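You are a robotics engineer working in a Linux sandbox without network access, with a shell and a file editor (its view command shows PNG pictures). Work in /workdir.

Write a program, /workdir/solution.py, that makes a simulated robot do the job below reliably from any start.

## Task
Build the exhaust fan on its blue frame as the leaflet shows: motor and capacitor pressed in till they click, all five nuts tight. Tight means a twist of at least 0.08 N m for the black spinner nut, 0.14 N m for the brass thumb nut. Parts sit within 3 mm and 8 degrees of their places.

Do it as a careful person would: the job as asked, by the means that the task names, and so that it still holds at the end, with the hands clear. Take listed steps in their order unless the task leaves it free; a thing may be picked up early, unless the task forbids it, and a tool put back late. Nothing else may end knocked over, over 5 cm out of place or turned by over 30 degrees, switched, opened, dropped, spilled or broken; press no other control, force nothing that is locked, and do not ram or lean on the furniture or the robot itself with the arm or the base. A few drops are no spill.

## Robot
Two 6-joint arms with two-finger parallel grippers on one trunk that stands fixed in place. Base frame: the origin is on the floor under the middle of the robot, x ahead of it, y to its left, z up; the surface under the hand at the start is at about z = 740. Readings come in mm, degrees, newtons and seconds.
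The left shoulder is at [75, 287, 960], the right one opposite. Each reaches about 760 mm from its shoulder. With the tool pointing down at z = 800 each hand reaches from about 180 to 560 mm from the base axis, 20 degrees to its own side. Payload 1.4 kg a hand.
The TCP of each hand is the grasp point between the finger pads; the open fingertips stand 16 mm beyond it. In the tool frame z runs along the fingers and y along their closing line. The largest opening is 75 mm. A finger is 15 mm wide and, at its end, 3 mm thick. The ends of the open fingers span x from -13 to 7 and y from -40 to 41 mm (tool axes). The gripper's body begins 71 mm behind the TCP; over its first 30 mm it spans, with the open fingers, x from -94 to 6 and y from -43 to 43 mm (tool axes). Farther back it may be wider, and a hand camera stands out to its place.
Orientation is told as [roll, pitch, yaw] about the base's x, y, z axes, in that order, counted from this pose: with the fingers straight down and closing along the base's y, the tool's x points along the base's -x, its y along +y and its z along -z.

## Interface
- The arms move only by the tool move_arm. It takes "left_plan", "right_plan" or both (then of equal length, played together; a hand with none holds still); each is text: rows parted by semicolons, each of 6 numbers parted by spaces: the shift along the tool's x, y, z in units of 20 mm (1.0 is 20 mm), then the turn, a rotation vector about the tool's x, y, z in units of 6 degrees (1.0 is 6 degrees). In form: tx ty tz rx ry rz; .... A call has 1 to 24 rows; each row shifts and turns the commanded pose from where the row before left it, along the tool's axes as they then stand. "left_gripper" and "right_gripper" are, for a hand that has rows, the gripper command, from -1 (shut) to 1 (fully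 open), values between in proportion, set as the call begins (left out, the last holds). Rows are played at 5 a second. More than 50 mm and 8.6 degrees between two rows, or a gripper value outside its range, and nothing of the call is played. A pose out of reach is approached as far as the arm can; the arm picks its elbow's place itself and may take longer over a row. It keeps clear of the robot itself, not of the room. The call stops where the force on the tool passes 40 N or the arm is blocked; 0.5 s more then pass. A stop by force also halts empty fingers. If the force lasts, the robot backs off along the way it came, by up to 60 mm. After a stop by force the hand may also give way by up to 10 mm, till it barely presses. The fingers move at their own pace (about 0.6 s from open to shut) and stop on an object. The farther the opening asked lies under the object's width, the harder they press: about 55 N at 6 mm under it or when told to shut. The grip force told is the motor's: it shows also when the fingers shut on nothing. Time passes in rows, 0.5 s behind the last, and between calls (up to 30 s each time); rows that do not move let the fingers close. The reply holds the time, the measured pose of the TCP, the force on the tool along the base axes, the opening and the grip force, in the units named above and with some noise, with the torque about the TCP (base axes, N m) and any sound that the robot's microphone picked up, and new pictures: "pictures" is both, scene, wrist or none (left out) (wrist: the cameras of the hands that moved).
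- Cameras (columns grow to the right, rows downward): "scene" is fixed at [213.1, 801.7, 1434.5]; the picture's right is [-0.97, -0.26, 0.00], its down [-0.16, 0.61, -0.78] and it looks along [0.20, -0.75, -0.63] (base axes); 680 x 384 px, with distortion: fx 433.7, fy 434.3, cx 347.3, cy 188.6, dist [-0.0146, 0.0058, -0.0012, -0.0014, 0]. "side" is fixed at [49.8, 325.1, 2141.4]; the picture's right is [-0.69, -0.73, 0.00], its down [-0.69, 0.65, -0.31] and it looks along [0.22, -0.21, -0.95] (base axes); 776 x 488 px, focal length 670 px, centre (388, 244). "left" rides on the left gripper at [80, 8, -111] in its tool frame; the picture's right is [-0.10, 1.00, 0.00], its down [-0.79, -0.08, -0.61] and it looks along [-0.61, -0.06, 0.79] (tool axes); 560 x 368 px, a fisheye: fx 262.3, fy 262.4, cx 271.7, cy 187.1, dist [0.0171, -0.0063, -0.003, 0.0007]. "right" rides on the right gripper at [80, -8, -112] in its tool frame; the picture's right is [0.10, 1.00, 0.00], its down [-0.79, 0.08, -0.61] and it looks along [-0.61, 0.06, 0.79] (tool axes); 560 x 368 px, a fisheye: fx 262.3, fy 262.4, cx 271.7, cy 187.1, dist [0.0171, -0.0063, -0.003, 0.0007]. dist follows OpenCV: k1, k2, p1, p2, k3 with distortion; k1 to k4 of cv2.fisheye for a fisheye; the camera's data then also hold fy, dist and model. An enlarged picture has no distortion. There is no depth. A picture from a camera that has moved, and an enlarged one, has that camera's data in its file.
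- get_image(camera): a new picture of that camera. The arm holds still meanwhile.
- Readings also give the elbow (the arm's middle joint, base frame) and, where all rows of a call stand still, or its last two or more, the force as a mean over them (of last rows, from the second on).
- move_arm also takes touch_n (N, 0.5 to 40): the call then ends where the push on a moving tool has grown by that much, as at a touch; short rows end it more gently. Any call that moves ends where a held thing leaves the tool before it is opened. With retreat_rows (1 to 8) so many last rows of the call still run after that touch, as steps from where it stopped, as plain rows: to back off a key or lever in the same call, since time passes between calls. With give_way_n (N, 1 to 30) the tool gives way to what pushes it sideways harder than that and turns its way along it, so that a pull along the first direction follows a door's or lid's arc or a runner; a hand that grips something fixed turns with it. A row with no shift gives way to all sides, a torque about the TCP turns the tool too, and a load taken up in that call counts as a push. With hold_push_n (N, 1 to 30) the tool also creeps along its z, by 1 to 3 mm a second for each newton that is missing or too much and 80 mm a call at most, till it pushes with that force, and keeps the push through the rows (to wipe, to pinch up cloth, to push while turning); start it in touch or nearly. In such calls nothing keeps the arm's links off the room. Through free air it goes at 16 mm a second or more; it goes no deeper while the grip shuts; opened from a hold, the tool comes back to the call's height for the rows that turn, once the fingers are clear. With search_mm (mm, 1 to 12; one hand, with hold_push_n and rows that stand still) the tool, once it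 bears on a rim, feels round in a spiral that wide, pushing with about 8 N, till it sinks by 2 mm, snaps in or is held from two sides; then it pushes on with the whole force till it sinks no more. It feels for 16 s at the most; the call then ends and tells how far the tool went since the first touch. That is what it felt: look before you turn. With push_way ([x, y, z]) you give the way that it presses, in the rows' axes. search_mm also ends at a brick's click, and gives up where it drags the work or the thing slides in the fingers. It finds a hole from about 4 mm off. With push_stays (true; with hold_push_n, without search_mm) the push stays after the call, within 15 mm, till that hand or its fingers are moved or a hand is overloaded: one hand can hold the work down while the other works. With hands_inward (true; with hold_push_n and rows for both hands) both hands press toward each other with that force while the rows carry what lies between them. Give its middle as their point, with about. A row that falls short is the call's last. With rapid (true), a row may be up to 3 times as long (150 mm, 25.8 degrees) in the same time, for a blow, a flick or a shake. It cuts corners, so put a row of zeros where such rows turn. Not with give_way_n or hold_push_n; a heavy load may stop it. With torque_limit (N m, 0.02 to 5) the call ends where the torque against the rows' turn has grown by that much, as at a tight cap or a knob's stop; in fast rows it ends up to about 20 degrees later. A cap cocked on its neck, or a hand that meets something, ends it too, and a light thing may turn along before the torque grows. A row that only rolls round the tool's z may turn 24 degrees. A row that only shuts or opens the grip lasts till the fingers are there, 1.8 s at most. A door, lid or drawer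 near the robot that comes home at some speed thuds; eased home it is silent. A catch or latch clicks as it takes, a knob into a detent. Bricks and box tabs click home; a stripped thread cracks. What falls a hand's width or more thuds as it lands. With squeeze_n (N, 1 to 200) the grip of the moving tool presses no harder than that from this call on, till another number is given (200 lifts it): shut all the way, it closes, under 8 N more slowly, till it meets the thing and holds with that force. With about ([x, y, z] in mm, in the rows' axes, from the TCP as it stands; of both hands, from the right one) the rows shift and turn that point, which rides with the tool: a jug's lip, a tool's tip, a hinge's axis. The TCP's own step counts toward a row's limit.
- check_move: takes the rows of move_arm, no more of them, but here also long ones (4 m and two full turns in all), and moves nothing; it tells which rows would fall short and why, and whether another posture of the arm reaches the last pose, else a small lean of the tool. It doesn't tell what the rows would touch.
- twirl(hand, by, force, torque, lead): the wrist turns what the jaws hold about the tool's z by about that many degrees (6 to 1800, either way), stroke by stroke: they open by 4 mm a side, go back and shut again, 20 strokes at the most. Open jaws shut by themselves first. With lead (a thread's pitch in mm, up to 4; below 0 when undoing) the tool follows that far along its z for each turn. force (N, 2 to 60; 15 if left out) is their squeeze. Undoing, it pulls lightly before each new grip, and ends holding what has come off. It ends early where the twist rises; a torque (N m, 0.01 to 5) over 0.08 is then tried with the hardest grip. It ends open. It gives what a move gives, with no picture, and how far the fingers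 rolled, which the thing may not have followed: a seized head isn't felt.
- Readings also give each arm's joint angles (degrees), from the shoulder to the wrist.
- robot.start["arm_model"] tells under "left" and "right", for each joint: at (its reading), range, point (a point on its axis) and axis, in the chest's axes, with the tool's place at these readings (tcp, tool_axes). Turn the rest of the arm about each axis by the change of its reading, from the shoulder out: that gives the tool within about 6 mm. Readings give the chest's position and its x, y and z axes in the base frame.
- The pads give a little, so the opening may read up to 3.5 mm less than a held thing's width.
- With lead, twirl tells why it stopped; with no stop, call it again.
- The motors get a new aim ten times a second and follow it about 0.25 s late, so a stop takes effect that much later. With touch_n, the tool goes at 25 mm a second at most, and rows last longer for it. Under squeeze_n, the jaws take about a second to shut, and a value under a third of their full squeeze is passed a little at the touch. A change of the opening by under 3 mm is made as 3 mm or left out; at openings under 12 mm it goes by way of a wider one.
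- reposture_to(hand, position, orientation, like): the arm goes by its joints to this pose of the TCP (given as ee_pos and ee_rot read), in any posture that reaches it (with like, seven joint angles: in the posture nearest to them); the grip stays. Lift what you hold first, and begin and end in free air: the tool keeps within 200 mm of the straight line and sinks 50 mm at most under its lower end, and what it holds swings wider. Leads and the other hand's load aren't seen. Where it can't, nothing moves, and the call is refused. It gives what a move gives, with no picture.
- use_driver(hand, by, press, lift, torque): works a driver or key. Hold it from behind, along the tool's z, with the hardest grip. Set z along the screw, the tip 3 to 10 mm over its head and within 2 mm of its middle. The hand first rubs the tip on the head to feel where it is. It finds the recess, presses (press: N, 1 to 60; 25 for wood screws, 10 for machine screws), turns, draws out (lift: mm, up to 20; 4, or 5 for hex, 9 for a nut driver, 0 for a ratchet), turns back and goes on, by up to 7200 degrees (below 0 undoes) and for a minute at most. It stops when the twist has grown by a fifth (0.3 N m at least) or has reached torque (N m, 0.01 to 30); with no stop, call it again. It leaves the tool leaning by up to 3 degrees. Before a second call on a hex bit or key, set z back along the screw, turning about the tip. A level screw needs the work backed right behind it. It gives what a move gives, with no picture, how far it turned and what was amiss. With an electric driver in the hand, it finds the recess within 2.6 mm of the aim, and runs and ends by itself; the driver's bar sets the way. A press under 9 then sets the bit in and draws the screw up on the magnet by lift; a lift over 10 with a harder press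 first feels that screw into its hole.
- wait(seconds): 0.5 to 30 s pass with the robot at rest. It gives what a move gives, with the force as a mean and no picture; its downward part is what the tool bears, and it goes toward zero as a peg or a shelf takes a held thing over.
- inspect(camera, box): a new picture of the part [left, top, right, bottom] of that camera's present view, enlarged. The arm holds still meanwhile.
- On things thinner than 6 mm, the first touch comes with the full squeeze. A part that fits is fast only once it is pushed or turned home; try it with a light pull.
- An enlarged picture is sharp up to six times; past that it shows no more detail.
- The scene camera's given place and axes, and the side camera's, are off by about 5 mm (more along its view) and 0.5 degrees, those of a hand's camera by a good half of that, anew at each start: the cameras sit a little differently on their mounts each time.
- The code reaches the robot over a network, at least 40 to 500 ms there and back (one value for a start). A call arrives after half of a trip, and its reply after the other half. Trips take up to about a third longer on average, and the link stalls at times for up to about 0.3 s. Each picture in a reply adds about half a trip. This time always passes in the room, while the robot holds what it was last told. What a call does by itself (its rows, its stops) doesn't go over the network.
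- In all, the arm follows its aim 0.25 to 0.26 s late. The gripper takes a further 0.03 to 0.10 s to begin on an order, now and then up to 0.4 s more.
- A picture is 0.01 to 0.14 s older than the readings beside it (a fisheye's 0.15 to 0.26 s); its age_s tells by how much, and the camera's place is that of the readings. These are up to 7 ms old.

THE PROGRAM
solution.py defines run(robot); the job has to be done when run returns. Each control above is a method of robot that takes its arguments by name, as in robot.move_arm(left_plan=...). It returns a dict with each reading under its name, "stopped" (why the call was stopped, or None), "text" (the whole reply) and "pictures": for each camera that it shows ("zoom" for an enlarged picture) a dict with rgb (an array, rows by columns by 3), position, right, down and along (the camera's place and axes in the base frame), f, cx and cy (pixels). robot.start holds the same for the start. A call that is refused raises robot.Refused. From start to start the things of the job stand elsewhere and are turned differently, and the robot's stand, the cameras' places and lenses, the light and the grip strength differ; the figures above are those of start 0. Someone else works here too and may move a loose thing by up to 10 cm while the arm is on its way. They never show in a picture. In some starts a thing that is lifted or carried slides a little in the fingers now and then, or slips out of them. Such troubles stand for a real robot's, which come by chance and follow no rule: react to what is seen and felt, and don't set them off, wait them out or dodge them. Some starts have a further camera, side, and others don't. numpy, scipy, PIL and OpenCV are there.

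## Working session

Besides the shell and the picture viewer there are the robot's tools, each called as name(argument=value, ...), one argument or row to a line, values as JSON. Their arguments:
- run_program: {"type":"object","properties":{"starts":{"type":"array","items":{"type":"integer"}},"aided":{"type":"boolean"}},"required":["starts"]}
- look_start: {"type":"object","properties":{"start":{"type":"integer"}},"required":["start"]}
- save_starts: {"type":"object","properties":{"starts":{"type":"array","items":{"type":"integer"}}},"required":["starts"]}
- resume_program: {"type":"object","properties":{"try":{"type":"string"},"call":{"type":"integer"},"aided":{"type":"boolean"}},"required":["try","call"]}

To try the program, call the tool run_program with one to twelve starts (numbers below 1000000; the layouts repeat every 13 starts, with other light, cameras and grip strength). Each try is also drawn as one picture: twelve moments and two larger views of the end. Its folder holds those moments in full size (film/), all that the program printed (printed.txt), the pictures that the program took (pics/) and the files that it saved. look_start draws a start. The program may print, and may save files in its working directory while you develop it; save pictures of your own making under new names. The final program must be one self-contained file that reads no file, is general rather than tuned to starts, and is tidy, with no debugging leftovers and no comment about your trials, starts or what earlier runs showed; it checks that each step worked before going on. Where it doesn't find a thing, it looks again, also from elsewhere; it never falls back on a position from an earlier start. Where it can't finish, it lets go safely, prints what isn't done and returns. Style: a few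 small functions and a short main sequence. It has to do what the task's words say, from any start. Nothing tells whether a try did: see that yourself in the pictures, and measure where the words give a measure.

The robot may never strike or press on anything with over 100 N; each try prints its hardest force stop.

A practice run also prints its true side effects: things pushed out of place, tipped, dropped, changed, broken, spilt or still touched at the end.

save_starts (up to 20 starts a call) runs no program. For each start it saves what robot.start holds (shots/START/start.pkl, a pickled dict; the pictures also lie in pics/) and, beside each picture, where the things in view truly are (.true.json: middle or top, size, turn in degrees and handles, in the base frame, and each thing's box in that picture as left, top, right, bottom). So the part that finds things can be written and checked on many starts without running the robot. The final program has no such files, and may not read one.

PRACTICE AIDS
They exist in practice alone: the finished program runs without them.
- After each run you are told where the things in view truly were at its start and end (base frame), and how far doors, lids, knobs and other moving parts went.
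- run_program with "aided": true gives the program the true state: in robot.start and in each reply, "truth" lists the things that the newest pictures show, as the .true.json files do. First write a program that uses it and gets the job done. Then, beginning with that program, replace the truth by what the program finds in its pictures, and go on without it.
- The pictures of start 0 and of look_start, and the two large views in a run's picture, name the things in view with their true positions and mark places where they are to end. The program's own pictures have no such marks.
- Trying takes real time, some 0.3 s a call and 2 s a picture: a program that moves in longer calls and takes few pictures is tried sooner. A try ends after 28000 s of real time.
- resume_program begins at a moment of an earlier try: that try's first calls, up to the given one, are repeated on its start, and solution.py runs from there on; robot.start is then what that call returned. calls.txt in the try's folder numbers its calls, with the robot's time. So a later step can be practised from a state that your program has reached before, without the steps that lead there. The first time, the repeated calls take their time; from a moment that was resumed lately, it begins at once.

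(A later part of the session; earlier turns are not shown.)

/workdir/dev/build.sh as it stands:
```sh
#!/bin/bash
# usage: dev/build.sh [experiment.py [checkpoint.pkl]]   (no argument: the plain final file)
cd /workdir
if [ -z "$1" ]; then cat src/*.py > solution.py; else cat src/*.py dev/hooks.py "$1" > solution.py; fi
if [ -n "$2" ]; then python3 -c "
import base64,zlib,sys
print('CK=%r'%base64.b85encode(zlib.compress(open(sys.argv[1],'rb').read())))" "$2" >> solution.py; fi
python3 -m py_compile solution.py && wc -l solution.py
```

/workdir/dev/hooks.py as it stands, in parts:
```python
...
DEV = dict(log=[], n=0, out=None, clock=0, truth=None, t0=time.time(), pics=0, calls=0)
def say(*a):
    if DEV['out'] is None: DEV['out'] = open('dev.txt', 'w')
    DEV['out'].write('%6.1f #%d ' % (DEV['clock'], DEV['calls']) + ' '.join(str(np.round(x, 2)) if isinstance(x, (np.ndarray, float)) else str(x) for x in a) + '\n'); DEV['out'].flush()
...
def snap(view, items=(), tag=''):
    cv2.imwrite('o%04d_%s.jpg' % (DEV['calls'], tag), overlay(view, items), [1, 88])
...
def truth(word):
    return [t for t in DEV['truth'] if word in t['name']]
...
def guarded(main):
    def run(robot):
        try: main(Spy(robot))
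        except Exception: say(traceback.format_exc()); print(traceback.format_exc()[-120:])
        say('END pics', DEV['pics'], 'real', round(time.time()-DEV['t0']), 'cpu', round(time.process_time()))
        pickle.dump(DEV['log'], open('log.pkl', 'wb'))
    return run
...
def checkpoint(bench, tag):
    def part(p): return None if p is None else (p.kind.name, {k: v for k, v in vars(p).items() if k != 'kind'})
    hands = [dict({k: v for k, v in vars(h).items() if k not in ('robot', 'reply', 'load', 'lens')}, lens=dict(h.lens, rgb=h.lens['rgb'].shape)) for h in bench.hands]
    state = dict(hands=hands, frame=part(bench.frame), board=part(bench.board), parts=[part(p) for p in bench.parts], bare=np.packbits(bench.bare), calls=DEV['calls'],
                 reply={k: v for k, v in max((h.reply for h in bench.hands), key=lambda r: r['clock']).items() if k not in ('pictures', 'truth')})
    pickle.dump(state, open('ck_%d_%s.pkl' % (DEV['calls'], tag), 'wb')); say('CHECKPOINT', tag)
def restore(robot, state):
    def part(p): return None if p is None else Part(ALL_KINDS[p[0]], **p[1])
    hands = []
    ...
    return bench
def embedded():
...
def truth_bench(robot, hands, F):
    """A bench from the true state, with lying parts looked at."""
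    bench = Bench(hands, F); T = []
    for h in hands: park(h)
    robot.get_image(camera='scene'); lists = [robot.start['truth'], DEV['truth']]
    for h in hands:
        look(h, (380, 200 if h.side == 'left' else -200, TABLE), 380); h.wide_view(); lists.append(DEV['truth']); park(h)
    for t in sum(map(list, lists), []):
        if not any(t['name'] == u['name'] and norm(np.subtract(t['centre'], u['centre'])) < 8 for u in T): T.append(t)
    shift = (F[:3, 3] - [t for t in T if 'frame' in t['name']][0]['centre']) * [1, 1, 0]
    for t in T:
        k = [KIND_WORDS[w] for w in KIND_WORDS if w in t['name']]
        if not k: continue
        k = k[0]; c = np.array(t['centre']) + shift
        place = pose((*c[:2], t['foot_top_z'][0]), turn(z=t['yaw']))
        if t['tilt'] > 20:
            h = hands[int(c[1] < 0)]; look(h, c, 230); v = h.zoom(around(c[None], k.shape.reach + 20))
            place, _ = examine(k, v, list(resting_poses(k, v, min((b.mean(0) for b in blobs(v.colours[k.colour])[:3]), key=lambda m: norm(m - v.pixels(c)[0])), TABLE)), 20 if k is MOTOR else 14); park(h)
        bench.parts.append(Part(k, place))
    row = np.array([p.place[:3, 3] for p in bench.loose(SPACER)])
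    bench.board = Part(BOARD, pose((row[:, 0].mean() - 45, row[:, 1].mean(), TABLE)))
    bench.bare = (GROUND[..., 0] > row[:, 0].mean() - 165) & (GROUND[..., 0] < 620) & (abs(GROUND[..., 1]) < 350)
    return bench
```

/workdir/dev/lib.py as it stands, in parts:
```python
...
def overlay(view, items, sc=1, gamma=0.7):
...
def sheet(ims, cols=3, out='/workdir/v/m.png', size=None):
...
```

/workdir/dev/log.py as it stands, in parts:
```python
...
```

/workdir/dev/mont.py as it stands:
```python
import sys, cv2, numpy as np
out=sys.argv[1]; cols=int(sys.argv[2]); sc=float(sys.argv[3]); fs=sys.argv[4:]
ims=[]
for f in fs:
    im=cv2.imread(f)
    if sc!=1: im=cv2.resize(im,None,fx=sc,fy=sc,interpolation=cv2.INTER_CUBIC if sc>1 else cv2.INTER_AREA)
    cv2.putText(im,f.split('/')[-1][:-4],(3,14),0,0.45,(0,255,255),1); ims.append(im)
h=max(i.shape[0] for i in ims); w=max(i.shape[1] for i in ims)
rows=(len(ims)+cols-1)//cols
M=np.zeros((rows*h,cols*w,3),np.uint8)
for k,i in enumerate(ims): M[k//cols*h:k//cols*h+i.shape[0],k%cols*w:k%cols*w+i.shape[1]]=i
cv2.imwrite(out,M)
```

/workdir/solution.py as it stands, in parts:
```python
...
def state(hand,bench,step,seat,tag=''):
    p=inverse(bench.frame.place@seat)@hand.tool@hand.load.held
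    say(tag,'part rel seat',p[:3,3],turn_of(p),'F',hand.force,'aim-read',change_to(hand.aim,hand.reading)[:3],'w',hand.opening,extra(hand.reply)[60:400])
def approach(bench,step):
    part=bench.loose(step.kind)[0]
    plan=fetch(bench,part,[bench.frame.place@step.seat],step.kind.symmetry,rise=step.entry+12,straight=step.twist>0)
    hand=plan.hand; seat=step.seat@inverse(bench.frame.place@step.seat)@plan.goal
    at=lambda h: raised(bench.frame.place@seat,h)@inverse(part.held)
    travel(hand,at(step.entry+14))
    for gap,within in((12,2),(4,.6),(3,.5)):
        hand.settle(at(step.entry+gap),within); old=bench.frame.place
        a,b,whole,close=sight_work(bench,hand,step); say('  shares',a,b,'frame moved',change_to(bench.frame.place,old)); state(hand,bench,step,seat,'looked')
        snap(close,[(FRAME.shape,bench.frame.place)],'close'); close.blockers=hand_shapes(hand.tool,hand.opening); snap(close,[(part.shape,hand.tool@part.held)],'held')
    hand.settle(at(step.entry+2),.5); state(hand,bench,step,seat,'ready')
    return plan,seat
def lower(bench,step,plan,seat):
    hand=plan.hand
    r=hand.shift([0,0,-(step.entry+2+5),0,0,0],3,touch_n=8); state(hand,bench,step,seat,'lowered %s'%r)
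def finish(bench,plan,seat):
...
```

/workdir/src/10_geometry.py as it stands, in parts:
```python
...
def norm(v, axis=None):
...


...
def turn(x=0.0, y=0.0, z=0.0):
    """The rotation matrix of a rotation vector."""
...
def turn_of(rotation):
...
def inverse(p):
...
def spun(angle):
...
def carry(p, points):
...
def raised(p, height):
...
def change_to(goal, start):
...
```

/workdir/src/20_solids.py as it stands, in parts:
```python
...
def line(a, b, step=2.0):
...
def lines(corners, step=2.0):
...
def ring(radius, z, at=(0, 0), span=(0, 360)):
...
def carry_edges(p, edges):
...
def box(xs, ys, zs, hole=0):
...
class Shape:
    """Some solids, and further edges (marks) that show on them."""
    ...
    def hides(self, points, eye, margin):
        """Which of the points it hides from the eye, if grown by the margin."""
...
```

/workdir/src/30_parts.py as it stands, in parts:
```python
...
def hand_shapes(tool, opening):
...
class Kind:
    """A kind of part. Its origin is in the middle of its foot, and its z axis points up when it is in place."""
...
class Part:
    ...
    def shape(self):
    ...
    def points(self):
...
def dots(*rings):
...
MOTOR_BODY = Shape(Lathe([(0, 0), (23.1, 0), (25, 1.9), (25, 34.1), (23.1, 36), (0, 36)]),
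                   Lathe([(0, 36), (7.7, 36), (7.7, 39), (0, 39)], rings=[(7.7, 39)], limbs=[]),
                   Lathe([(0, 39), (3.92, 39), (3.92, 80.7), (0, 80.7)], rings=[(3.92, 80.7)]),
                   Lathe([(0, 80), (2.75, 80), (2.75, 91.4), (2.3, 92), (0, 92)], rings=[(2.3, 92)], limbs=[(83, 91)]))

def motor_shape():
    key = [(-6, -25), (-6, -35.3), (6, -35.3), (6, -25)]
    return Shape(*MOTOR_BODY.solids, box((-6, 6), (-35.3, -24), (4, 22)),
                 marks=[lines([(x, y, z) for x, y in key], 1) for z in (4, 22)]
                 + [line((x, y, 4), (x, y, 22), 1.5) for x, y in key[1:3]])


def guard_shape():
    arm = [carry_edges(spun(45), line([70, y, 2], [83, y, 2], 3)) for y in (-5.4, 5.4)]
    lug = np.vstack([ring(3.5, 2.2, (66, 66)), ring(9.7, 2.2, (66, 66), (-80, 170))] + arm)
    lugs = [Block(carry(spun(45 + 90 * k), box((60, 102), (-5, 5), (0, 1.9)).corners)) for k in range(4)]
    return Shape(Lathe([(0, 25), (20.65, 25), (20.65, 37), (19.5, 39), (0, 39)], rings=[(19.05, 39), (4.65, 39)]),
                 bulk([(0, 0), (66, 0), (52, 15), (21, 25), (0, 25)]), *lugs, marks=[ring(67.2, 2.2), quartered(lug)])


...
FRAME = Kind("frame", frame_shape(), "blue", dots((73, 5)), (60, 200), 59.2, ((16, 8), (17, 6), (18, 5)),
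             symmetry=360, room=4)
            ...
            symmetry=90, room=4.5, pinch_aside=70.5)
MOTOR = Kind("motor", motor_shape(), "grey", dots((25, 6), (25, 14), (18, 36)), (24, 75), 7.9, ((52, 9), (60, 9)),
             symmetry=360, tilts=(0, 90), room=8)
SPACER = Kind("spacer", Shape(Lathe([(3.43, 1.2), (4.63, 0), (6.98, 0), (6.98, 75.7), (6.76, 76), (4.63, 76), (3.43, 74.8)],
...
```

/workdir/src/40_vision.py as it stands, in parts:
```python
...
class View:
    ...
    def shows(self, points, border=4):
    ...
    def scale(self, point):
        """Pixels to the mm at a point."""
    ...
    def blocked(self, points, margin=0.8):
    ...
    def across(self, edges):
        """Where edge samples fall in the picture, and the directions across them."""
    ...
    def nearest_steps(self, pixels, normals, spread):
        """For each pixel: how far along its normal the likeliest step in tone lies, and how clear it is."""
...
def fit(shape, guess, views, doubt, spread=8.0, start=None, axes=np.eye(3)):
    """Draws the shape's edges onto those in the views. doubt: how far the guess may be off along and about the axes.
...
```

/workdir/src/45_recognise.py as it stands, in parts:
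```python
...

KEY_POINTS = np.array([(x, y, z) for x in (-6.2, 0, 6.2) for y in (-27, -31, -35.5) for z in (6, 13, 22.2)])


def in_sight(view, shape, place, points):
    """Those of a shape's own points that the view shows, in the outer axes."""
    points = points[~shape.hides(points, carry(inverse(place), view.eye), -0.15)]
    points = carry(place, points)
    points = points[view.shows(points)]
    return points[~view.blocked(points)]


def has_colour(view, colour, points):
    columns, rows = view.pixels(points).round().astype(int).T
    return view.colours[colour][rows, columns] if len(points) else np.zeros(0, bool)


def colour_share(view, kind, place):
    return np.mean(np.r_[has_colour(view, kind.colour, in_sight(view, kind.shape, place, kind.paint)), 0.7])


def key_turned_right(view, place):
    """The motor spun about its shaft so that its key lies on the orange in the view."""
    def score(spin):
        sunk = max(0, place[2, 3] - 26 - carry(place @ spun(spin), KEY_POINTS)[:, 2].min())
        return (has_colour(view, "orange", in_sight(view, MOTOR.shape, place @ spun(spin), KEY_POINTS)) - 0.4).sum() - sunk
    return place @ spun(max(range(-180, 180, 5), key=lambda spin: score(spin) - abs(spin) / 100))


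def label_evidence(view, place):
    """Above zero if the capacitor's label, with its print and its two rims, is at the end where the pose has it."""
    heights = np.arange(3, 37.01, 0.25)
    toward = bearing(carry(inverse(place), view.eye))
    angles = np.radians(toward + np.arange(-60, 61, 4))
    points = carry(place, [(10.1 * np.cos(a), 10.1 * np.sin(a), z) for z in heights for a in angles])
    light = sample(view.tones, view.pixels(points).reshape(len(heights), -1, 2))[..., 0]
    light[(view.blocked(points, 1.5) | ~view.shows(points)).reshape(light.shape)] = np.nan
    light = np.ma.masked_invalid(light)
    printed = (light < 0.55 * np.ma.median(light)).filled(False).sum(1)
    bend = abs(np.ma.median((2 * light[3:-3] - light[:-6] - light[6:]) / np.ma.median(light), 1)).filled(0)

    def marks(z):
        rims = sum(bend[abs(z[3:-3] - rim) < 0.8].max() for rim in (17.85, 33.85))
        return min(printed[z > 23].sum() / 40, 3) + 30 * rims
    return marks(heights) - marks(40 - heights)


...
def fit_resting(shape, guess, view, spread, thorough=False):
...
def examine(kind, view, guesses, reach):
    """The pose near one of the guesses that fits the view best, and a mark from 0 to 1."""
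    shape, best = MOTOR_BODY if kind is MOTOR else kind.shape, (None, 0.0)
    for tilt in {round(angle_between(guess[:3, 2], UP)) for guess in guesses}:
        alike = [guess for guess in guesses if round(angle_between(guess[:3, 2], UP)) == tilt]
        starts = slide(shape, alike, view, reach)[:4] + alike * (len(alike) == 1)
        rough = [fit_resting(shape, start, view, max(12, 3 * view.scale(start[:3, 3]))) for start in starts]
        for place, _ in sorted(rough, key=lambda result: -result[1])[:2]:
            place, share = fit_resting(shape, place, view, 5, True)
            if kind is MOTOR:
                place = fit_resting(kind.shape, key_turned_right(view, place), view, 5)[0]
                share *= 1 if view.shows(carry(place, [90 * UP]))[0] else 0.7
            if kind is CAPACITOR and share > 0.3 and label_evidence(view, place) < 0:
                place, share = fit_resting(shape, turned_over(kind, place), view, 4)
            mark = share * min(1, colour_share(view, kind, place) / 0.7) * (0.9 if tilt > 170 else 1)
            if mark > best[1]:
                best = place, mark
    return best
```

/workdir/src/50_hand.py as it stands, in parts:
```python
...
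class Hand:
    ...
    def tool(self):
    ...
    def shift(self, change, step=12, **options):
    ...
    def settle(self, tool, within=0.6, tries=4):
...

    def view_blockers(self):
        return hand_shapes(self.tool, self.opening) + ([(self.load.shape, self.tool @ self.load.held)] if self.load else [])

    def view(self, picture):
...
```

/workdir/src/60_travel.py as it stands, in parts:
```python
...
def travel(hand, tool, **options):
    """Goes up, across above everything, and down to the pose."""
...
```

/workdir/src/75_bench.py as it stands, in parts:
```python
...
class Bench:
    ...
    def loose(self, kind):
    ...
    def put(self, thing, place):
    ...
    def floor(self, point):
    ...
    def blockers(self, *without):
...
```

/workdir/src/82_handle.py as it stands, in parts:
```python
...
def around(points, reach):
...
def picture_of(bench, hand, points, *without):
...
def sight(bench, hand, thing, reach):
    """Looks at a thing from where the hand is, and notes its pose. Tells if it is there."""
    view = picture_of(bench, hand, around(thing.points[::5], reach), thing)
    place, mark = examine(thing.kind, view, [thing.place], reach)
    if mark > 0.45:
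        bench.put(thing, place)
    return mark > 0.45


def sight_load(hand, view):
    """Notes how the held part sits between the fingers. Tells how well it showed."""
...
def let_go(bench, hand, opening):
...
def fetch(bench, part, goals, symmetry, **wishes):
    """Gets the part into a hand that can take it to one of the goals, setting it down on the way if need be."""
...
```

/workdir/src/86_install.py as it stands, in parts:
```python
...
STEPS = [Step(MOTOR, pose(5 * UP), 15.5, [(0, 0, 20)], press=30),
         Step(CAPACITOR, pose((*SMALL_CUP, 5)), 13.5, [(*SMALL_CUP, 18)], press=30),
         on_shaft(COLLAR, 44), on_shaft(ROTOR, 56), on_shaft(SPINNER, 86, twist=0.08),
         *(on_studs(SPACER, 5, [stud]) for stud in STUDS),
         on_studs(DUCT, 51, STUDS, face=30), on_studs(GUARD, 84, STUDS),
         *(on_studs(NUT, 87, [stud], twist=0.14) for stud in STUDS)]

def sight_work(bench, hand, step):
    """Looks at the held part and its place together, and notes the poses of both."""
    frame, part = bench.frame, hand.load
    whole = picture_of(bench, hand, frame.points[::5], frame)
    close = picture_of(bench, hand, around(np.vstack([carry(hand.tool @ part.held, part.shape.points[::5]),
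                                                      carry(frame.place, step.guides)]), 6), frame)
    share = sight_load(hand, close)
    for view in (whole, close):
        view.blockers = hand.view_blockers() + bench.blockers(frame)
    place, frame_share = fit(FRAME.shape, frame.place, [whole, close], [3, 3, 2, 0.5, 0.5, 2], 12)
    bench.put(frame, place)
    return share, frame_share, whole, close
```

View /workdir/v/m.png

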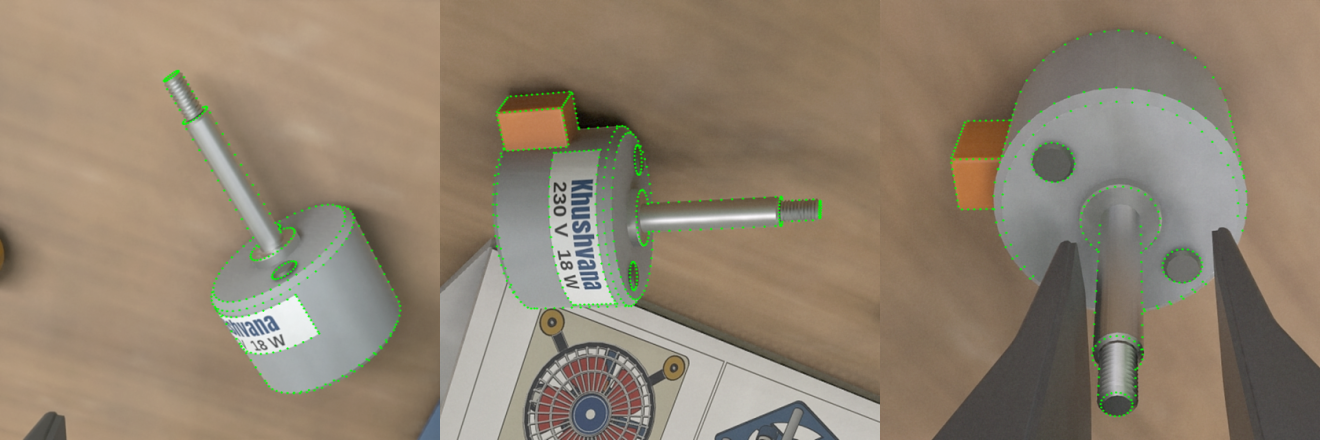

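```bash
cd /workdir && python3 - <<'E'
import re
p='src/30_parts.py'; s=open(p).read()
a=s.index('def motor_shape'); b=s.index('def guard_shape')
s=s[:a]+'''def motor_marks():
    """The edges of the motor's key, its two screws and its label."""
    key = [(-5.8, -24.35), (-5.8, -34.8), (5.8, -34.8), (5.8, -24.35)]
    label = [turn(z=angle)[:2, 0] * 25.1 for angle in (-71.5, 45.5)]
    return ([lines([(x, y, z) for x, y in key], 1.2) for z in (2.4, 22)] + [line((*p, 2.4), (*p, 22), 1.6) for p in key]
            + [ring(4, 36.7, at) for at in ((-11.8, -12.1), (11.8, 12.1))]
            + [ring(25.1, z, span=(-71.5, 45.5)) for z in (17.9, 31.9)] + [line((*p, 17.9), (*p, 31.9)) for p in label])


'''+s[b:]
s=s.replace('''Kind("motor", motor_shape(), "grey", dots((25, 6), (25, 14), (18, 36)), (24, 75), 7.9, ((52, 9), (60, 9)),
             symmetry=360, tilts=(0, 90), room=8)''','''Kind("motor", Shape(*MOTOR_BODY.solids, box((-5.8, 5.8), (-34.8, -24), (2.4, 22)), marks=motor_marks()),
             "grey", dots((25, 6), (25, 14), (12, 36)), (24, 75), 7.9, ((52, 9), (60, 9)), symmetry=360, tilts=(0, 90), room=8)''')
open(p,'w').write(s)
p='src/45_recognise.py'; s=open(p).read()
s=s.replace('''KEY_POINTS = np.array([(x, y, z) for x in (-6.2, 0, 6.2) for y in (-27, -31, -35.5) for z in (6, 13, 22.2)])''','''KEY_POINTS = np.array(list(itertools.product((-5.9, -3, 3, 5.9), (-27, -32, -34.9), (5, 12, 19, 22.1))))''')
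a=s.index('def key_turned_right'); b=s.index('def label_evidence')
s=s[:a]+'''def key_turned_right(view, place):
    """The motor spun about its shaft so that its key, screws and label lie on those in the view."""
    marks, blur = np.vstack(MOTOR.shape.marks), max(2, 0.6 * view.scale(place[:3, 3]))

    def score(guess):
        edges = carry_edges(guess, marks[in_sight(view, MOTOR.shape, guess, marks[:, :3])])
        misses, clear = view.nearest_steps(*view.across(edges), blur) if len(edges) else (0, 0)
        orange = has_colour(view, "orange", carry(guess, KEY_POINTS[in_sight(view, MOTOR.shape, guess, KEY_POINTS)]))
        sunk = max(0, place[2, 3] - 27 - carry(guess, KEY_POINTS)[:, 2].min())
        return np.sum(clear * np.exp(-0.5 * (misses / blur) ** 2) - 0.35) + 2 * np.sum(orange - 0.5) - 3 * sunk
    return max((place @ spun(spin) for spin in range(0, 360, 3)), key=score)


'''+s[b:]
a=s.index('def in_sight'); b=s.index('def has_colour')
s=s[:a]+'''def in_sight(view, shape, place, points):
    """Which of a shape's own points the view shows."""
    outer = carry(place, points)
    return ~shape.hides(points, carry(inverse(place), view.eye), -0.08) & view.shows(outer) & ~view.blocked(outer)


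'''+s[b:]
s=s.replace('''    return np.mean(np.r_[has_colour(view, kind.colour, in_sight(view, kind.shape, place, kind.paint)), 0.7])''','''    points = carry(place, kind.paint[in_sight(view, kind.shape, place, kind.paint)])
    return np.mean(np.r_[has_colour(view, kind.colour, points), 0.7])''')
s=s.replace('''place = fit_resting(kind.shape, key_turned_right(view, place), view, 5)[0]''','''place, share = fit_resting(kind.shape, key_turned_right(view, place), view, 6, True)''')
open(p,'w').write(s)
E
cat > /tmp/a.py <<'E'
import sys; sys.path.insert(0,'/workdir/dev')
from lib import *
import json
D=pickle.load(open('/tmp/motor_views.pkl','rb'))
ims=[]
for v,P in D:
    t=time.time(); Q,q=examine(MOTOR,v,[P@spun(77)],8); print('%.2f %.1fs'%(q,time.time()-t),Q[:3,3],Q[:3,1]); ims.append(overlay(v,[(MOTOR.shape,Q)]))
for n in ('132','140','146','153','156','179','183','186'):
    pic=json.load(open(f'runs/017_start0/pics/{n}_zoom.json')); pic['rgb']=cv2.imread(f'runs/017_start0/pics/{n}_zoom.png')[...,::-1].copy()
    if n=='132': print(pic.keys())
sheet(ims,4,size=300)
E
python3 /tmp/a.py
```

```text
0.69 1.8s [ 544.35 -156.8   762.52] [-0.62  0.55  0.55]
0.68 1.7s [ 544.55 -156.45  763.44] [-0.62  0.55  0.56]
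0.67 1.8s [ 544.24 -156.84  762.25] [-0.61  0.55  0.57]
0.72 1.8s [ 637.28 -126.46  767.19] [0.6  0.57 0.56]
0.70 1.8s [ 634.34 -135.3   764.78] [0.61 0.56 0.56]
0.72 1.8s [ 630.19 -137.12  761.92] [0.62 0.56 0.54]
0.60 3.1s [473.22  98.88 739.82] [-0.83  0.56  0.  ]
dict_keys(['position', 'right', 'down', 'along', 'f', 'cx', 'cy', 'age_s', 'rgb'])
```

View /workdir/v/m.png

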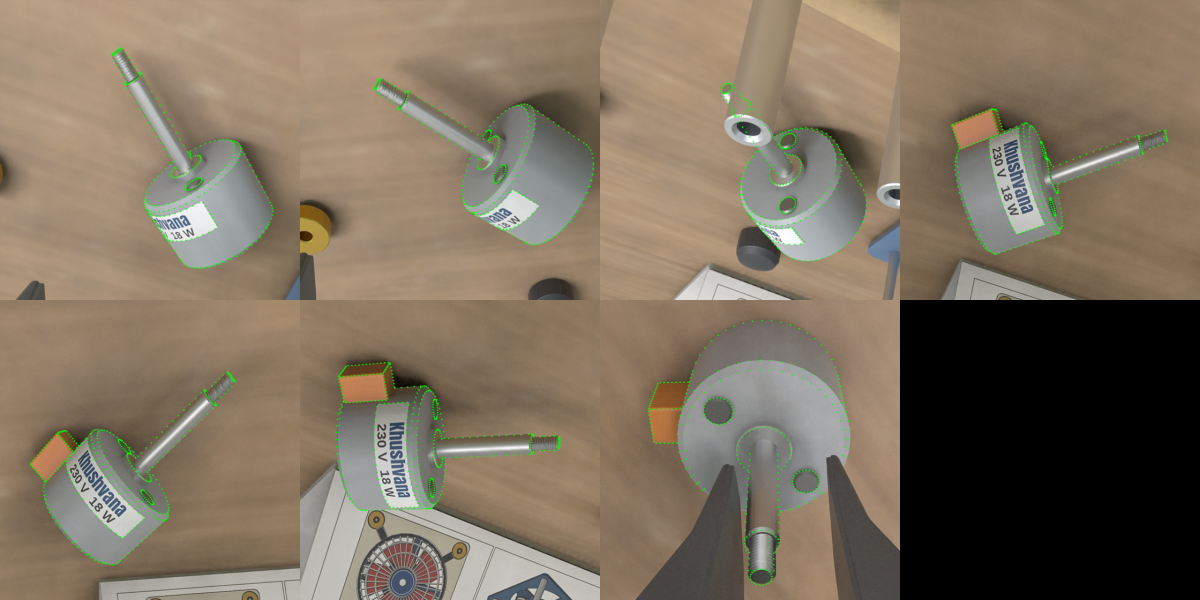

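```bash
cd /workdir && grep -n "def key_turned_right" -A 12 src/45_recognise.py | head -5; grep -n "motor_marks" src/30_parts.py; cat runs/017_start0/calls.txt | sed -n '100,112p' | cut -c1-160
```

```text
24:def key_turned_right(view, place):
25-    """The motor spun about its shaft so that its key, screws and label lie on those in the view."""
26-    marks, blur = np.vstack(MOTOR.shape.marks), max(2, 0.6 * view.scale(place[:3, 3]))
27-
28-    def score(guess):
104:def motor_marks():
137:MOTOR = Kind("motor", Shape(*MOTOR_BODY.solids, box((-5.8, 5.8), (-34.8, -24), (2.4, 22)), marks=motor_marks()),
100 160.6 s inspect
101 162.1 s move_arm
102 162.9 s move_arm
103 164.1 s move_arm
104 166.0 s move_arm
105 167.4 s move_arm
106 168.5 s wait
107 168.6 s inspect
108 176.4 s move_arm
109 177.2 s move_arm
110 178.2 s move_arm
111 179.0 s move_arm
112 179.8 s move_arm
```

```bash
cd /workdir && python3 - <<'E'
p='src/86_install.py'; s=open(p).read()
a=s.index('def sight_work')
s=s[:a]+'''def over_seat(bench, hand, seat, height):
    """The tool pose that has the held part so high above its seat."""
    return bench.frame.place @ raised(seat, height) @ inverse(hand.load.held)


def height_over(bench, hand, seat):
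    return (inverse(bench.frame.place @ seat) @ hand.tool @ hand.load.held)[2, 3]


def sight_work(bench, hand, step):
    """Looks at the held part and its place together, and notes the poses of both."""
    frame, part = bench.frame, hand.load
    whole = picture_of(bench, hand, frame.points[::5], frame)
    close = picture_of(bench, hand, around(np.vstack([carry(hand.tool @ part.held, part.shape.points[::5]),
                                                      carry(frame.place, step.guides)]), 6), frame)
    share = sight_load(hand, close)
    for view in (whole, close):
        view.blockers = hand.view_blockers() + bench.blockers(frame)
    place, frame_share = fit(FRAME.shape, frame.place, [whole, close], [3, 3, 2, 0.5, 0.5, 2], 12)
    bench.put(frame, place)
    return share, frame_share, whole, close
'''
open(p,'w').write(s)
p='src/50_hand.py'; s=open(p).read()
s=s.replace('''    def view_blockers(self):''','''    def sink_to(self, tool, within):
        """Comes down to just above the pose in ever shorter steps: joints that keep sliding one way stick less."""
        for _ in range(12):
            change = change_to(tool, self.tool)
            if norm(change[:2]) < within and -2.5 < change[2] < 0.5:
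                break
            self.shift(change * [0.7, 0.7, 0.45, 0.5, 0.5, 0.5])

    def view_blockers(self):''')
open(p,'w').write(s)
p='src/82_handle.py'; s=open(p).read()
s=s.replace('''    place, mark = examine(thing.kind, view, [thing.place], reach)''','''    guess = raised(thing.place, bench.floor(thing.middle) - thing.points[:, 2].min())
    place, mark = examine(thing.kind, view, [guess], reach)''')
open(p,'w').write(s)
E
cat > exp/e4.py <<'E'
def state(hand,bench,seat,tag=''):
    p=inverse(bench.frame.place@seat)@hand.tool@hand.load.held
    say(tag,'rel',p[:3,3],turn_of(p),'F',hand.force,'aim-read',change_to(hand.aim,hand.reading)[:3],'w',hand.opening,[l for l in hand.reply['text'].split('\n') if 'heard' in l])
def approach(bench,step):
    part=min(bench.loose(step.kind),key=lambda p:norm(p.middle-bench.frame.middle))
    plan=fetch(bench,part,[bench.frame.place@step.seat],step.kind.symmetry,rise=step.entry+20,straight=step.twist>0)
    hand=plan.hand; seat=step.seat@inverse(bench.frame.place@step.seat)@plan.goal
    at=lambda h: over_seat(bench,hand,seat,h)
    travel(hand,at(step.entry+24))
    for gap,within in((22,3),(13,1.5)):
        hand.settle(at(step.entry+gap),within); old=bench.frame.place
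        a,b,whole,close=sight_work(bench,hand,step); say('  shares',a,b,'frame moved',change_to(bench.frame.place,old))
        snap(close,[(FRAME.shape,bench.frame.place)],'close'); close.blockers=hand_shapes(hand.tool,hand.opening); snap(close,[(part.shape,hand.tool@part.held)],'held')
    n=DEV['calls']; hand.sink_to(at(step.entry+1),.5); state(hand,bench,seat,'ready after %d'%(DEV['calls']-n))
    return plan,seat
def lower(bench,step,plan,seat):
    hand=plan.hand
    r=hand.shift([0,0,-9,0,0,0],3,touch_n=8); state(hand,bench,seat,'entered %s'%bool(r))
    if not r: r=hand.shift([0,0,-height_over(bench,hand,seat)-3,0,0,0],5,touch_n=8); state(hand,bench,seat,'lowered %s'%bool(r))
def finish(bench,plan,seat):
    hand=plan.hand; part=plan.part
    let_go(bench,hand,plan.opening); part.seat=seat; hand.shift([0,0,35,0,0,0],10)
    v=picture_of(bench,hand,around(carry(bench.frame.place@seat,part.shape.points[::5]),25),part,bench.frame); P,q=fit(part.shape,bench.frame.place@seat,[v],[3,3,4,2,2,5],12)
    snap(v,[(part.shape,P)],'seat')
    v.blockers=hand.view_blockers()+[(part.shape,P)]+bench.blockers(part,bench.frame); F,q2=fit(FRAME.shape,bench.frame.place,[v],[3,3,2,.5,.5,2],12); bench.put(bench.frame,F)
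    say('AFTER',part.kind.name,q,q2,change_to(P,F@seat),[(t['centre'],t['tilt'],t['foot_top_z']) for w in(part.kind.name.split()[0],'frame') for t in truth(w)])
def do(bench,step):
    plan,seat=approach(bench,step); hand=plan.hand; lower(bench,step,plan,seat)
    if step.press:
        for k in range(7):
            r=hand.shift([0,0,-3,0,0,0],3); state(hand,bench,seat,'push %s'%r)
            if 'heard' in hand.reply['text'] or r: break
        hand.shift([0,0,3*k+2,0,0,0],6); state(hand,bench,seat,'eased')
    finish(bench,plan,seat); checkpoint(bench,step.kind.name.split()[0])
E
cat exp/e4.py > exp/e6.py; cat >> exp/e6.py <<'E'
def main(robot):
    bench=restore(robot,embedded())
    for step in STEPS[:4]: do(bench,step)
run=guarded(main)
E
dev/build.sh exp/e6.py runs/012_start0/ck_107_frame.pkl
```

```text
1564 solution.py
```

resume_program(
  try="012_start0",
  call=107,
  aided=true,
)

```text
start 0: the program ran to its end; ended at 227 s after 38 calls; force stops 0; side effects: xf motor is still touched; picture: runs/018_start0/film.png
truly, at the start (base frame, mm): blue exhaust fan frame middle [466.0, 63.0, 791.0], turned -93.0 degrees; yellow shaft collar middle [451.0, -110.0, 746.0], turned -125.0 degrees; small red rotor middle [282.0, 52.0, 755.0], turned -121.0 degrees; cream duct ring middle [375.0, 307.0, 756.0], turned -96.0 degrees; small black guard middle [557.0, 255.0, 759.0], turned 178.0 degrees; long spacer middle [368.0, -85.0, 786.0], turned 90.0 degrees; long spacer middle [368.0, -135.0, 786.0], turned 90.0 degrees; long spacer middle [368.0, -185.0, 786.0], turned 90.0 degrees; long spacer middle [368.0, -235.0, 786.0], turned 90.0 degrees; small grey motor middle [569.0, -94.0, 762.0], turned -175.0 degrees; small round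 capacitor middle [447.0, -293.0, 750.0], turned -71.0 degrees; black spinner nut middle [346.0, -288.0, 749.0], turned -7.0 degrees; brass thumb nut middle [238.0, -323.0, 747.0], turned 77.0 degrees; brass thumb nut middle [490.0, -210.0, 747.0], turned 107.0 degrees; brass thumb nut middle [286.0, -319.0, 747.0], turned -39.0 degrees; brass thumb nut middle [213.0, -138.0, 747.0], turned -171.0 degrees
truly, at the end (base frame, mm): blue exhaust fan frame middle [308.0, 51.0, 791.0], turned 0.0 degrees; yellow shaft collar middle [451.0, -110.0, 746.0], turned -125.0 degrees; small red rotor middle [552.0, -273.0, 755.0], turned 10.0 degrees; cream duct ring middle [375.0, 307.0, 756.0], turned -96.0 degrees; small black guard middle [557.0, 255.0, 759.0], turned 178.0 degrees; long spacer middle [368.0, -85.0, 786.0], turned 90.0 degrees; long spacer middle [368.0, -135.0, 786.0], turned 90.0 degrees; long spacer middle [368.0, -185.0, 786.0], turned 90.0 degrees; long spacer middle [368.0, -235.0, 786.0], turned 90.0 degrees; small grey motor middle [490.0, 91.0, 788.0], turned 41.0 degrees; small round capacitor middle [447.0, -293.0, 750.0], turned -71.0 degrees; black spinner nut middle [346.0, -288.0, 749.0], turned -7.0 degrees; brass thumb nut middle [238.0, -323.0, 747.0], turned 77.0 degrees; brass thumb nut middle [490.0, -210.0, 747.0], turned 107.0 degrees; brass thumb nut middle [286.0, -319.0, 747.0], turned -39.0 degrees; brass thumb nut middle [213.0, -138.0, 747.0], turned -171.0 degrees
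pick
    raise Trouble("the %s is not where it was" % part.kind.name)
<run_path>.Trouble: the motor is not where it was
```

```bash
cd /workdir && cut -c1-220 runs/018_start0/dev.txt | head -20; python3 dev/mont.py v/m.png 3 0.62 runs/018_start0/o*.jpg
```

```text
   0.0 #107 PLAN motor left via [571.8 -138.5 763.5|t89.7 b95 y-174.4] -> [470.0 96.0 740.0|t0.0 b0 y40.0] w 7.9 lean 45 -> 45 j [-32.  74.  43.  26. -31.  47.] [ -7.  65.  66.  60. -45. -72.]
 180.9 #114   examine motor mark 0.66 [572.8 -141.7 768.5|t90.1 b95 y-175.1] moved [ 1.  -3.2  2.3 -0.7  4.  -0.2]
 188.1 #119   examine motor mark 0.63 [573.1 -144.1 767.1|t90.0 b95 y-175.3] moved [ 0.3 -2.4  2.2  0.1  0.2 -0.3]
 196.9 #124   picked motor width 7.7 force [ 7.  -4.4 -7.2] held [-33.54  -0.    45.69] nominal [-36.77  -0.    44.07]
 205.9 #128   load share 0.04 held [-33.54  -0.    45.69] [-11.42 -43.72  28.39] width 7.7
 214.9 #138   examine motor mark 0.71 [471.3 98.5 739.0|t0.2 b39 y40.5] moved [ 1.3  2.5 -1.  -0.1  0.2  0.5]
 214.9 #138 PLAN motor left final [471.3 98.5 739.0|t0.2 b39 y40.5] -> [299.9 50.2 746.6|t0.3 b82 y-0.1] w 7.9 lean 0 -> 0 j [-20.  50.  75.  54.  -1. -90.] [-39.  30. 108.  41.  -1. -69.]
 226.7 #145   examine motor mark 0.11 [472.5 96.8 739.5|t0.3 b49 y151.0] moved [  1.2  -1.7  -0.6   0.3   0.4 110.5]
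 226.7 #145 Traceback (most recent call last):
  File "solution.py", line 1458, in run
    try: main(Spy(robot))
         ~~~~^^^^^^^^^^^^
  File "solution.py", line 1562, in main
    for step in STEPS[:4]: do(bench,step)
                           ~~^^^^^^^^^^^^
  File "solution.py", line 1553, in do
    plan,seat=approach(bench,step); hand=plan.hand; lower(bench,step,plan,seat)
              ~~~~~~~~^^^^^^^^^^^^
  File "solution.py", line 1531, in approach
    plan=fetch(bench,part,[bench.frame.place@step.seat],step.kind.symmetry,rise=step.entry+20,straight=step.twist>0)
```

View /workdir/v/m.png

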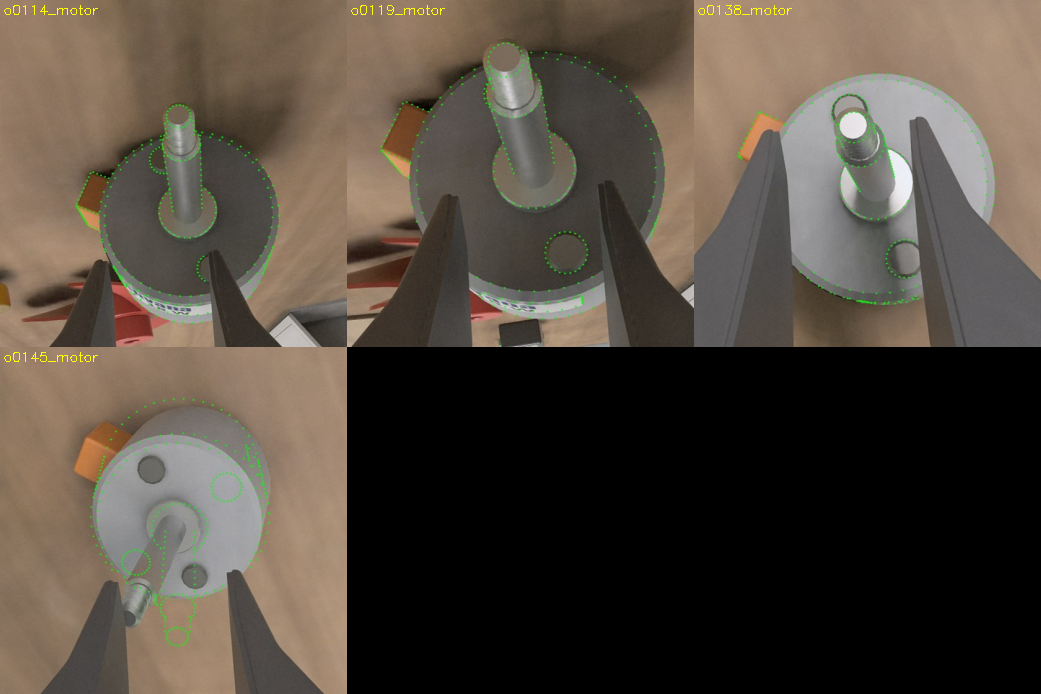

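```bash
cd /workdir && python3 dev/log.py 018_start0 126 145 107 | cut -c1-230
```

```text
126 204.8 move_ l {'n': 8, 'sum': [-93.9, 8.0, 74.0, -0.9, 1.8, -15.8]} [477.8, 107.0, 823.3] [-2.3, 42.9, 67.1] F [0.3, -0.4, 0.2] T [0.14, -0.01, -0.1] w 7.7 
      left joints allow a turn about the tool's z of: [190.0, -40.0]
127 205.9 wait r {'seconds': 0.5} [253.3, -434.2, 990.4] [0.3, -1.3, -34.0] F [-0.2, -1.1, 0.6] T [-0.04, 0.05, 0.05] w 34.2 
128 inspect {'camera': 'left', 'box': [224, 129, 312, 217]} [(array([474.2, 127.2, 957.8]), 0.183)]
129 207.3 move_ l {'n': 3, 'sum': [-9.4, -3.3, 13.3, 1.0, 2.6, -0.8]} [478.1, 102.7, 811.4] [-1.7, 46.2, 69.0] F [-9.9, 1.6, 3.3] T [0.29, -0.05, -0.04] w 7.7 
      left joints allow a turn about the tool's z of: [200.0, -40.0]
130 208.1 move_ l {'n': 1, 'sum': [-5.2, -1.3, 3.9, 0.2, -0.3, 0.3]} [479.3, 101.6, 810.5] [-1.8, 47.3, 69.3] F [-9.7, 3.0, 7.0] T [0.47, -0.12, -0.04] w 7.7 
      left joints allow a turn about the tool's z of: [200.0, -40.0]
131 208.9 move_ l {'n': 1, 'sum': [-5.0, -0.0, 3.0, -0.0, -0.9, 0.5]} [479.1, 100.5, 809.9] [-2.0, 47.9, 69.3] F [0.3, 3.0, 6.9] T [0.45, 0.02, -0.01] w 7.7 
      left joints allow a turn about the tool's z of: [200.0, -40.0]
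132 209.7 move_ l {'n': 1, 'sum': [-5.1, 0.2, 2.1, -0.1, -1.2, 0.5]} [479.4, 100.1, 809.3] [-1.9, 48.3, 69.4] F [1.7, 2.9, 8.3] T [0.38, -0.04, 0.05] w 7.7 
      left joints allow a turn about the tool's z of: [190.0, -40.0]
133 210.4 move_ l {'n': 1, 'sum': [-4.7, 1.0, 1.5, -0.2, -1.4, 0.5]} [479.2, 100.3, 808.1] [-1.9, 48.2, 69.2] F [-10.8, 1.9, 11.2] T [0.28, -0.04, 0.14] w 7.7 
      left joints allow a turn about the tool's z of: [190.0, -40.0]
134 211.6 move_ l {'n': 3, 'sum': [-4.6, 0.3, 4.7, 0.0, 0.0, 0.0]} [478.4, 100.1, 806.8] [-2.3, 49.2, 68.9] F [-7.5, 4.1, 13.8] T [0.45, -0.11, 0.03] w 7.7 
      left joints allow a turn about the tool's z of: [190.0, -40.0]
135 212.6 move_ l {'left_gripper': -0.36181575433911894, 'n': 1, 'sum': [0.0, 0.0, 0.0, 0.0, 0.0, 0.0]} [481.4, 102.0, 792.7] [-3.9, 46.1, 67.3] F [-4.2, 1.0, 4.5] T [0.07, 0.07, -0.06] w 23.7 
      left joints allow a turn about the tool's z of: [190.0, -40.0]
136 213.8 move_ l {'n': 3, 'sum': [21.1, -1.2, -21.5, 0.0, 0.0, 0.0]} [484.0, 103.3, 813.8] [-5.0, 44.9, 66.4] F [0.6, 0.5, -3.1] T [-0.12, -0.09, -0.04] w 23.7 
      left joints allow a turn about the tool's z of: [190.0, -40.0]
137 214.9 wait r {'seconds': 0.5} [253.4, -434.2, 990.4] [0.3, -1.3, -34.1] F [-0.1, 0.2, -0.3] T [0.0, 0.03, 0.05] w 34.2 
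138 inspect {'camera': 'left', 'box': [225, 119, 330, 225]} [(array([477.8, 129.6, 949.6]), 0.184)]
139 222.4 move_ l {'left_gripper': -0.36181575433911894, 'n': 14, 'sum': [70.3, -0.4, 8.2, -1.7, -43.0, -2.6]} [468.2, 94.6, 848.6] [0.4, 2.5, 69.4] F [4.3, 0.5, 14.4] T [0.15, -0.03, 0.03] w 23.4 
      left joints allow a turn about the tool's z of: [210.0, -20.0]
140 223.2 move_ l {'n': 1, 'sum': [-1.1, -6.9, 6.1, 0.8, -0.6, -0.3]} [469.1, 93.6, 847.2] [0.4, 2.6, 69.5] F [-7.1, 6.1, 19.0] T [0.16, -0.25, 0.02] w 23.0 
      left joints allow a turn about the tool's z of: [210.0, -20.0]
141 224.0 move_ l {'n': 1, 'sum': [-1.3, -6.1, 4.9, 0.9, -0.6, -0.2]} [473.2, 90.7, 847.1] [-0.2, 3.1, 69.5] F [-6.4, 3.2, 24.1] T [0.23, -0.12, 0.05] w 23.0 
      left joints allow a turn about the tool's z of: [210.0, -20.0]
142 224.8 move_ l {'n': 1, 'sum': [-2.2, -2.5, 4.7, 0.6, -0.8, -0.2]} [478.3, 86.6, 846.1] [-1.8, 3.8, 69.4] F [-3.6, 3.5, 28.6] T [0.18, -0.18, -0.01] w 23.0 
      left joints allow a turn about the tool's z of: [210.0, -20.0]
143 225.6 move_ l {'n': 1, 'sum': [-4.0, 2.7, 3.5, -0.2, -1.2, -0.2]} [476.8, 87.2, 843.4] [-1.9, 3.7, 69.4] F [-2.4, 3.4, 28.3] T [0.03, -0.13, 0.02] w 23.0 
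      left joints allow a turn about the tool's z of: [210.0, -20.0]
144 226.7 wait r {'seconds': 0.5} [253.5, -434.2, 990.4] [0.3, -1.3, -34.1] F [-0.9, -0.1, 0.4] T [-0.04, 0.03, 0.05] w 34.2 
145 inspect {'camera': 'left', 'box': [211, 79, 331, 199]} [(array([442.1,  23.4, 959.6]), 0.189)]
```

```bash
cd /workdir && ls runs/018_start0/pics | grep png | tr '\n' ' '; python3 dev/mont.py v/m.png 2 0.7 $(ls runs/018_start0/pics/*_zoom.png | tail -3 | head -1) runs/017_start0/pics/172_zoom.png; python3 dev/log.py 018_start0 120 125 107 | cut -c1-230 | grep -v "joints allow"
```

```text
132_zoom.png 140_zoom.png 146_zoom.png 156_zoom.png 167_zoom.png 175_zoom.png 120 192.8 move_ l {'n': 3, 'sum': [10.4, 0.7, 13.5, 0.6, -0.0, -0.7]} [572.4, -91.0, 780.4] [7.9, -46.6, -91.5] F [-7.5, 5.4, 2.1] T [0.03, -0.14, 0.02] w 24.0 
121 193.6 move_ l {'n': 1, 'sum': [1.8, -1.1, 0.9, 0.2, 0.1, -0.1]} [569.7, -89.3, 775.0] [6.5, -46.3, -90.5] F [3.9, -3.0, -0.9] T [0.04, -0.07, 0.03] w 24.0 
122 194.3 move_ l {'n': 1, 'sum': [-2.5, 1.2, -1.1, -0.1, -0.1, 0.3]} [572.5, -91.7, 781.4] [7.6, -46.7, -91.4] F [-5.2, 3.6, 1.9] T [0.0, -0.14, -0.02] w 24.0 
123 195.3 move_ l {'left_gripper': -1.0, 'n': 1, 'sum': [0.0, 0.0, 0.0, 0.0, 0.0, 0.0]} [570.7, -91.0, 780.4] [6.9, -46.6, -91.0] F [-5.1, 3.0, 3.7] T [-0.02, -0.1, 0.0] w 7.7 
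124 196.9 move_ l {'n': 5, 'sum': [-27.5, -0.1, -28.7, 0.0, 0.0, 0.0]} [563.0, -84.5, 807.1] [4.7, -45.1, -89.1] F [7.0, -4.4, -7.2] T [0.05, -0.09, -0.05] w 7.7 
125 202.4 move_ l {'n': 24, 'sum': [12.4, 11.3, -215.9, 2.3, 18.7, -147.7]} [477.5, 94.4, 936.3] [-17.0, 38.0, 46.4] F [14.2, -1.0, -3.2] T [0.15, -0.07, -0.06] w 7.7 
```

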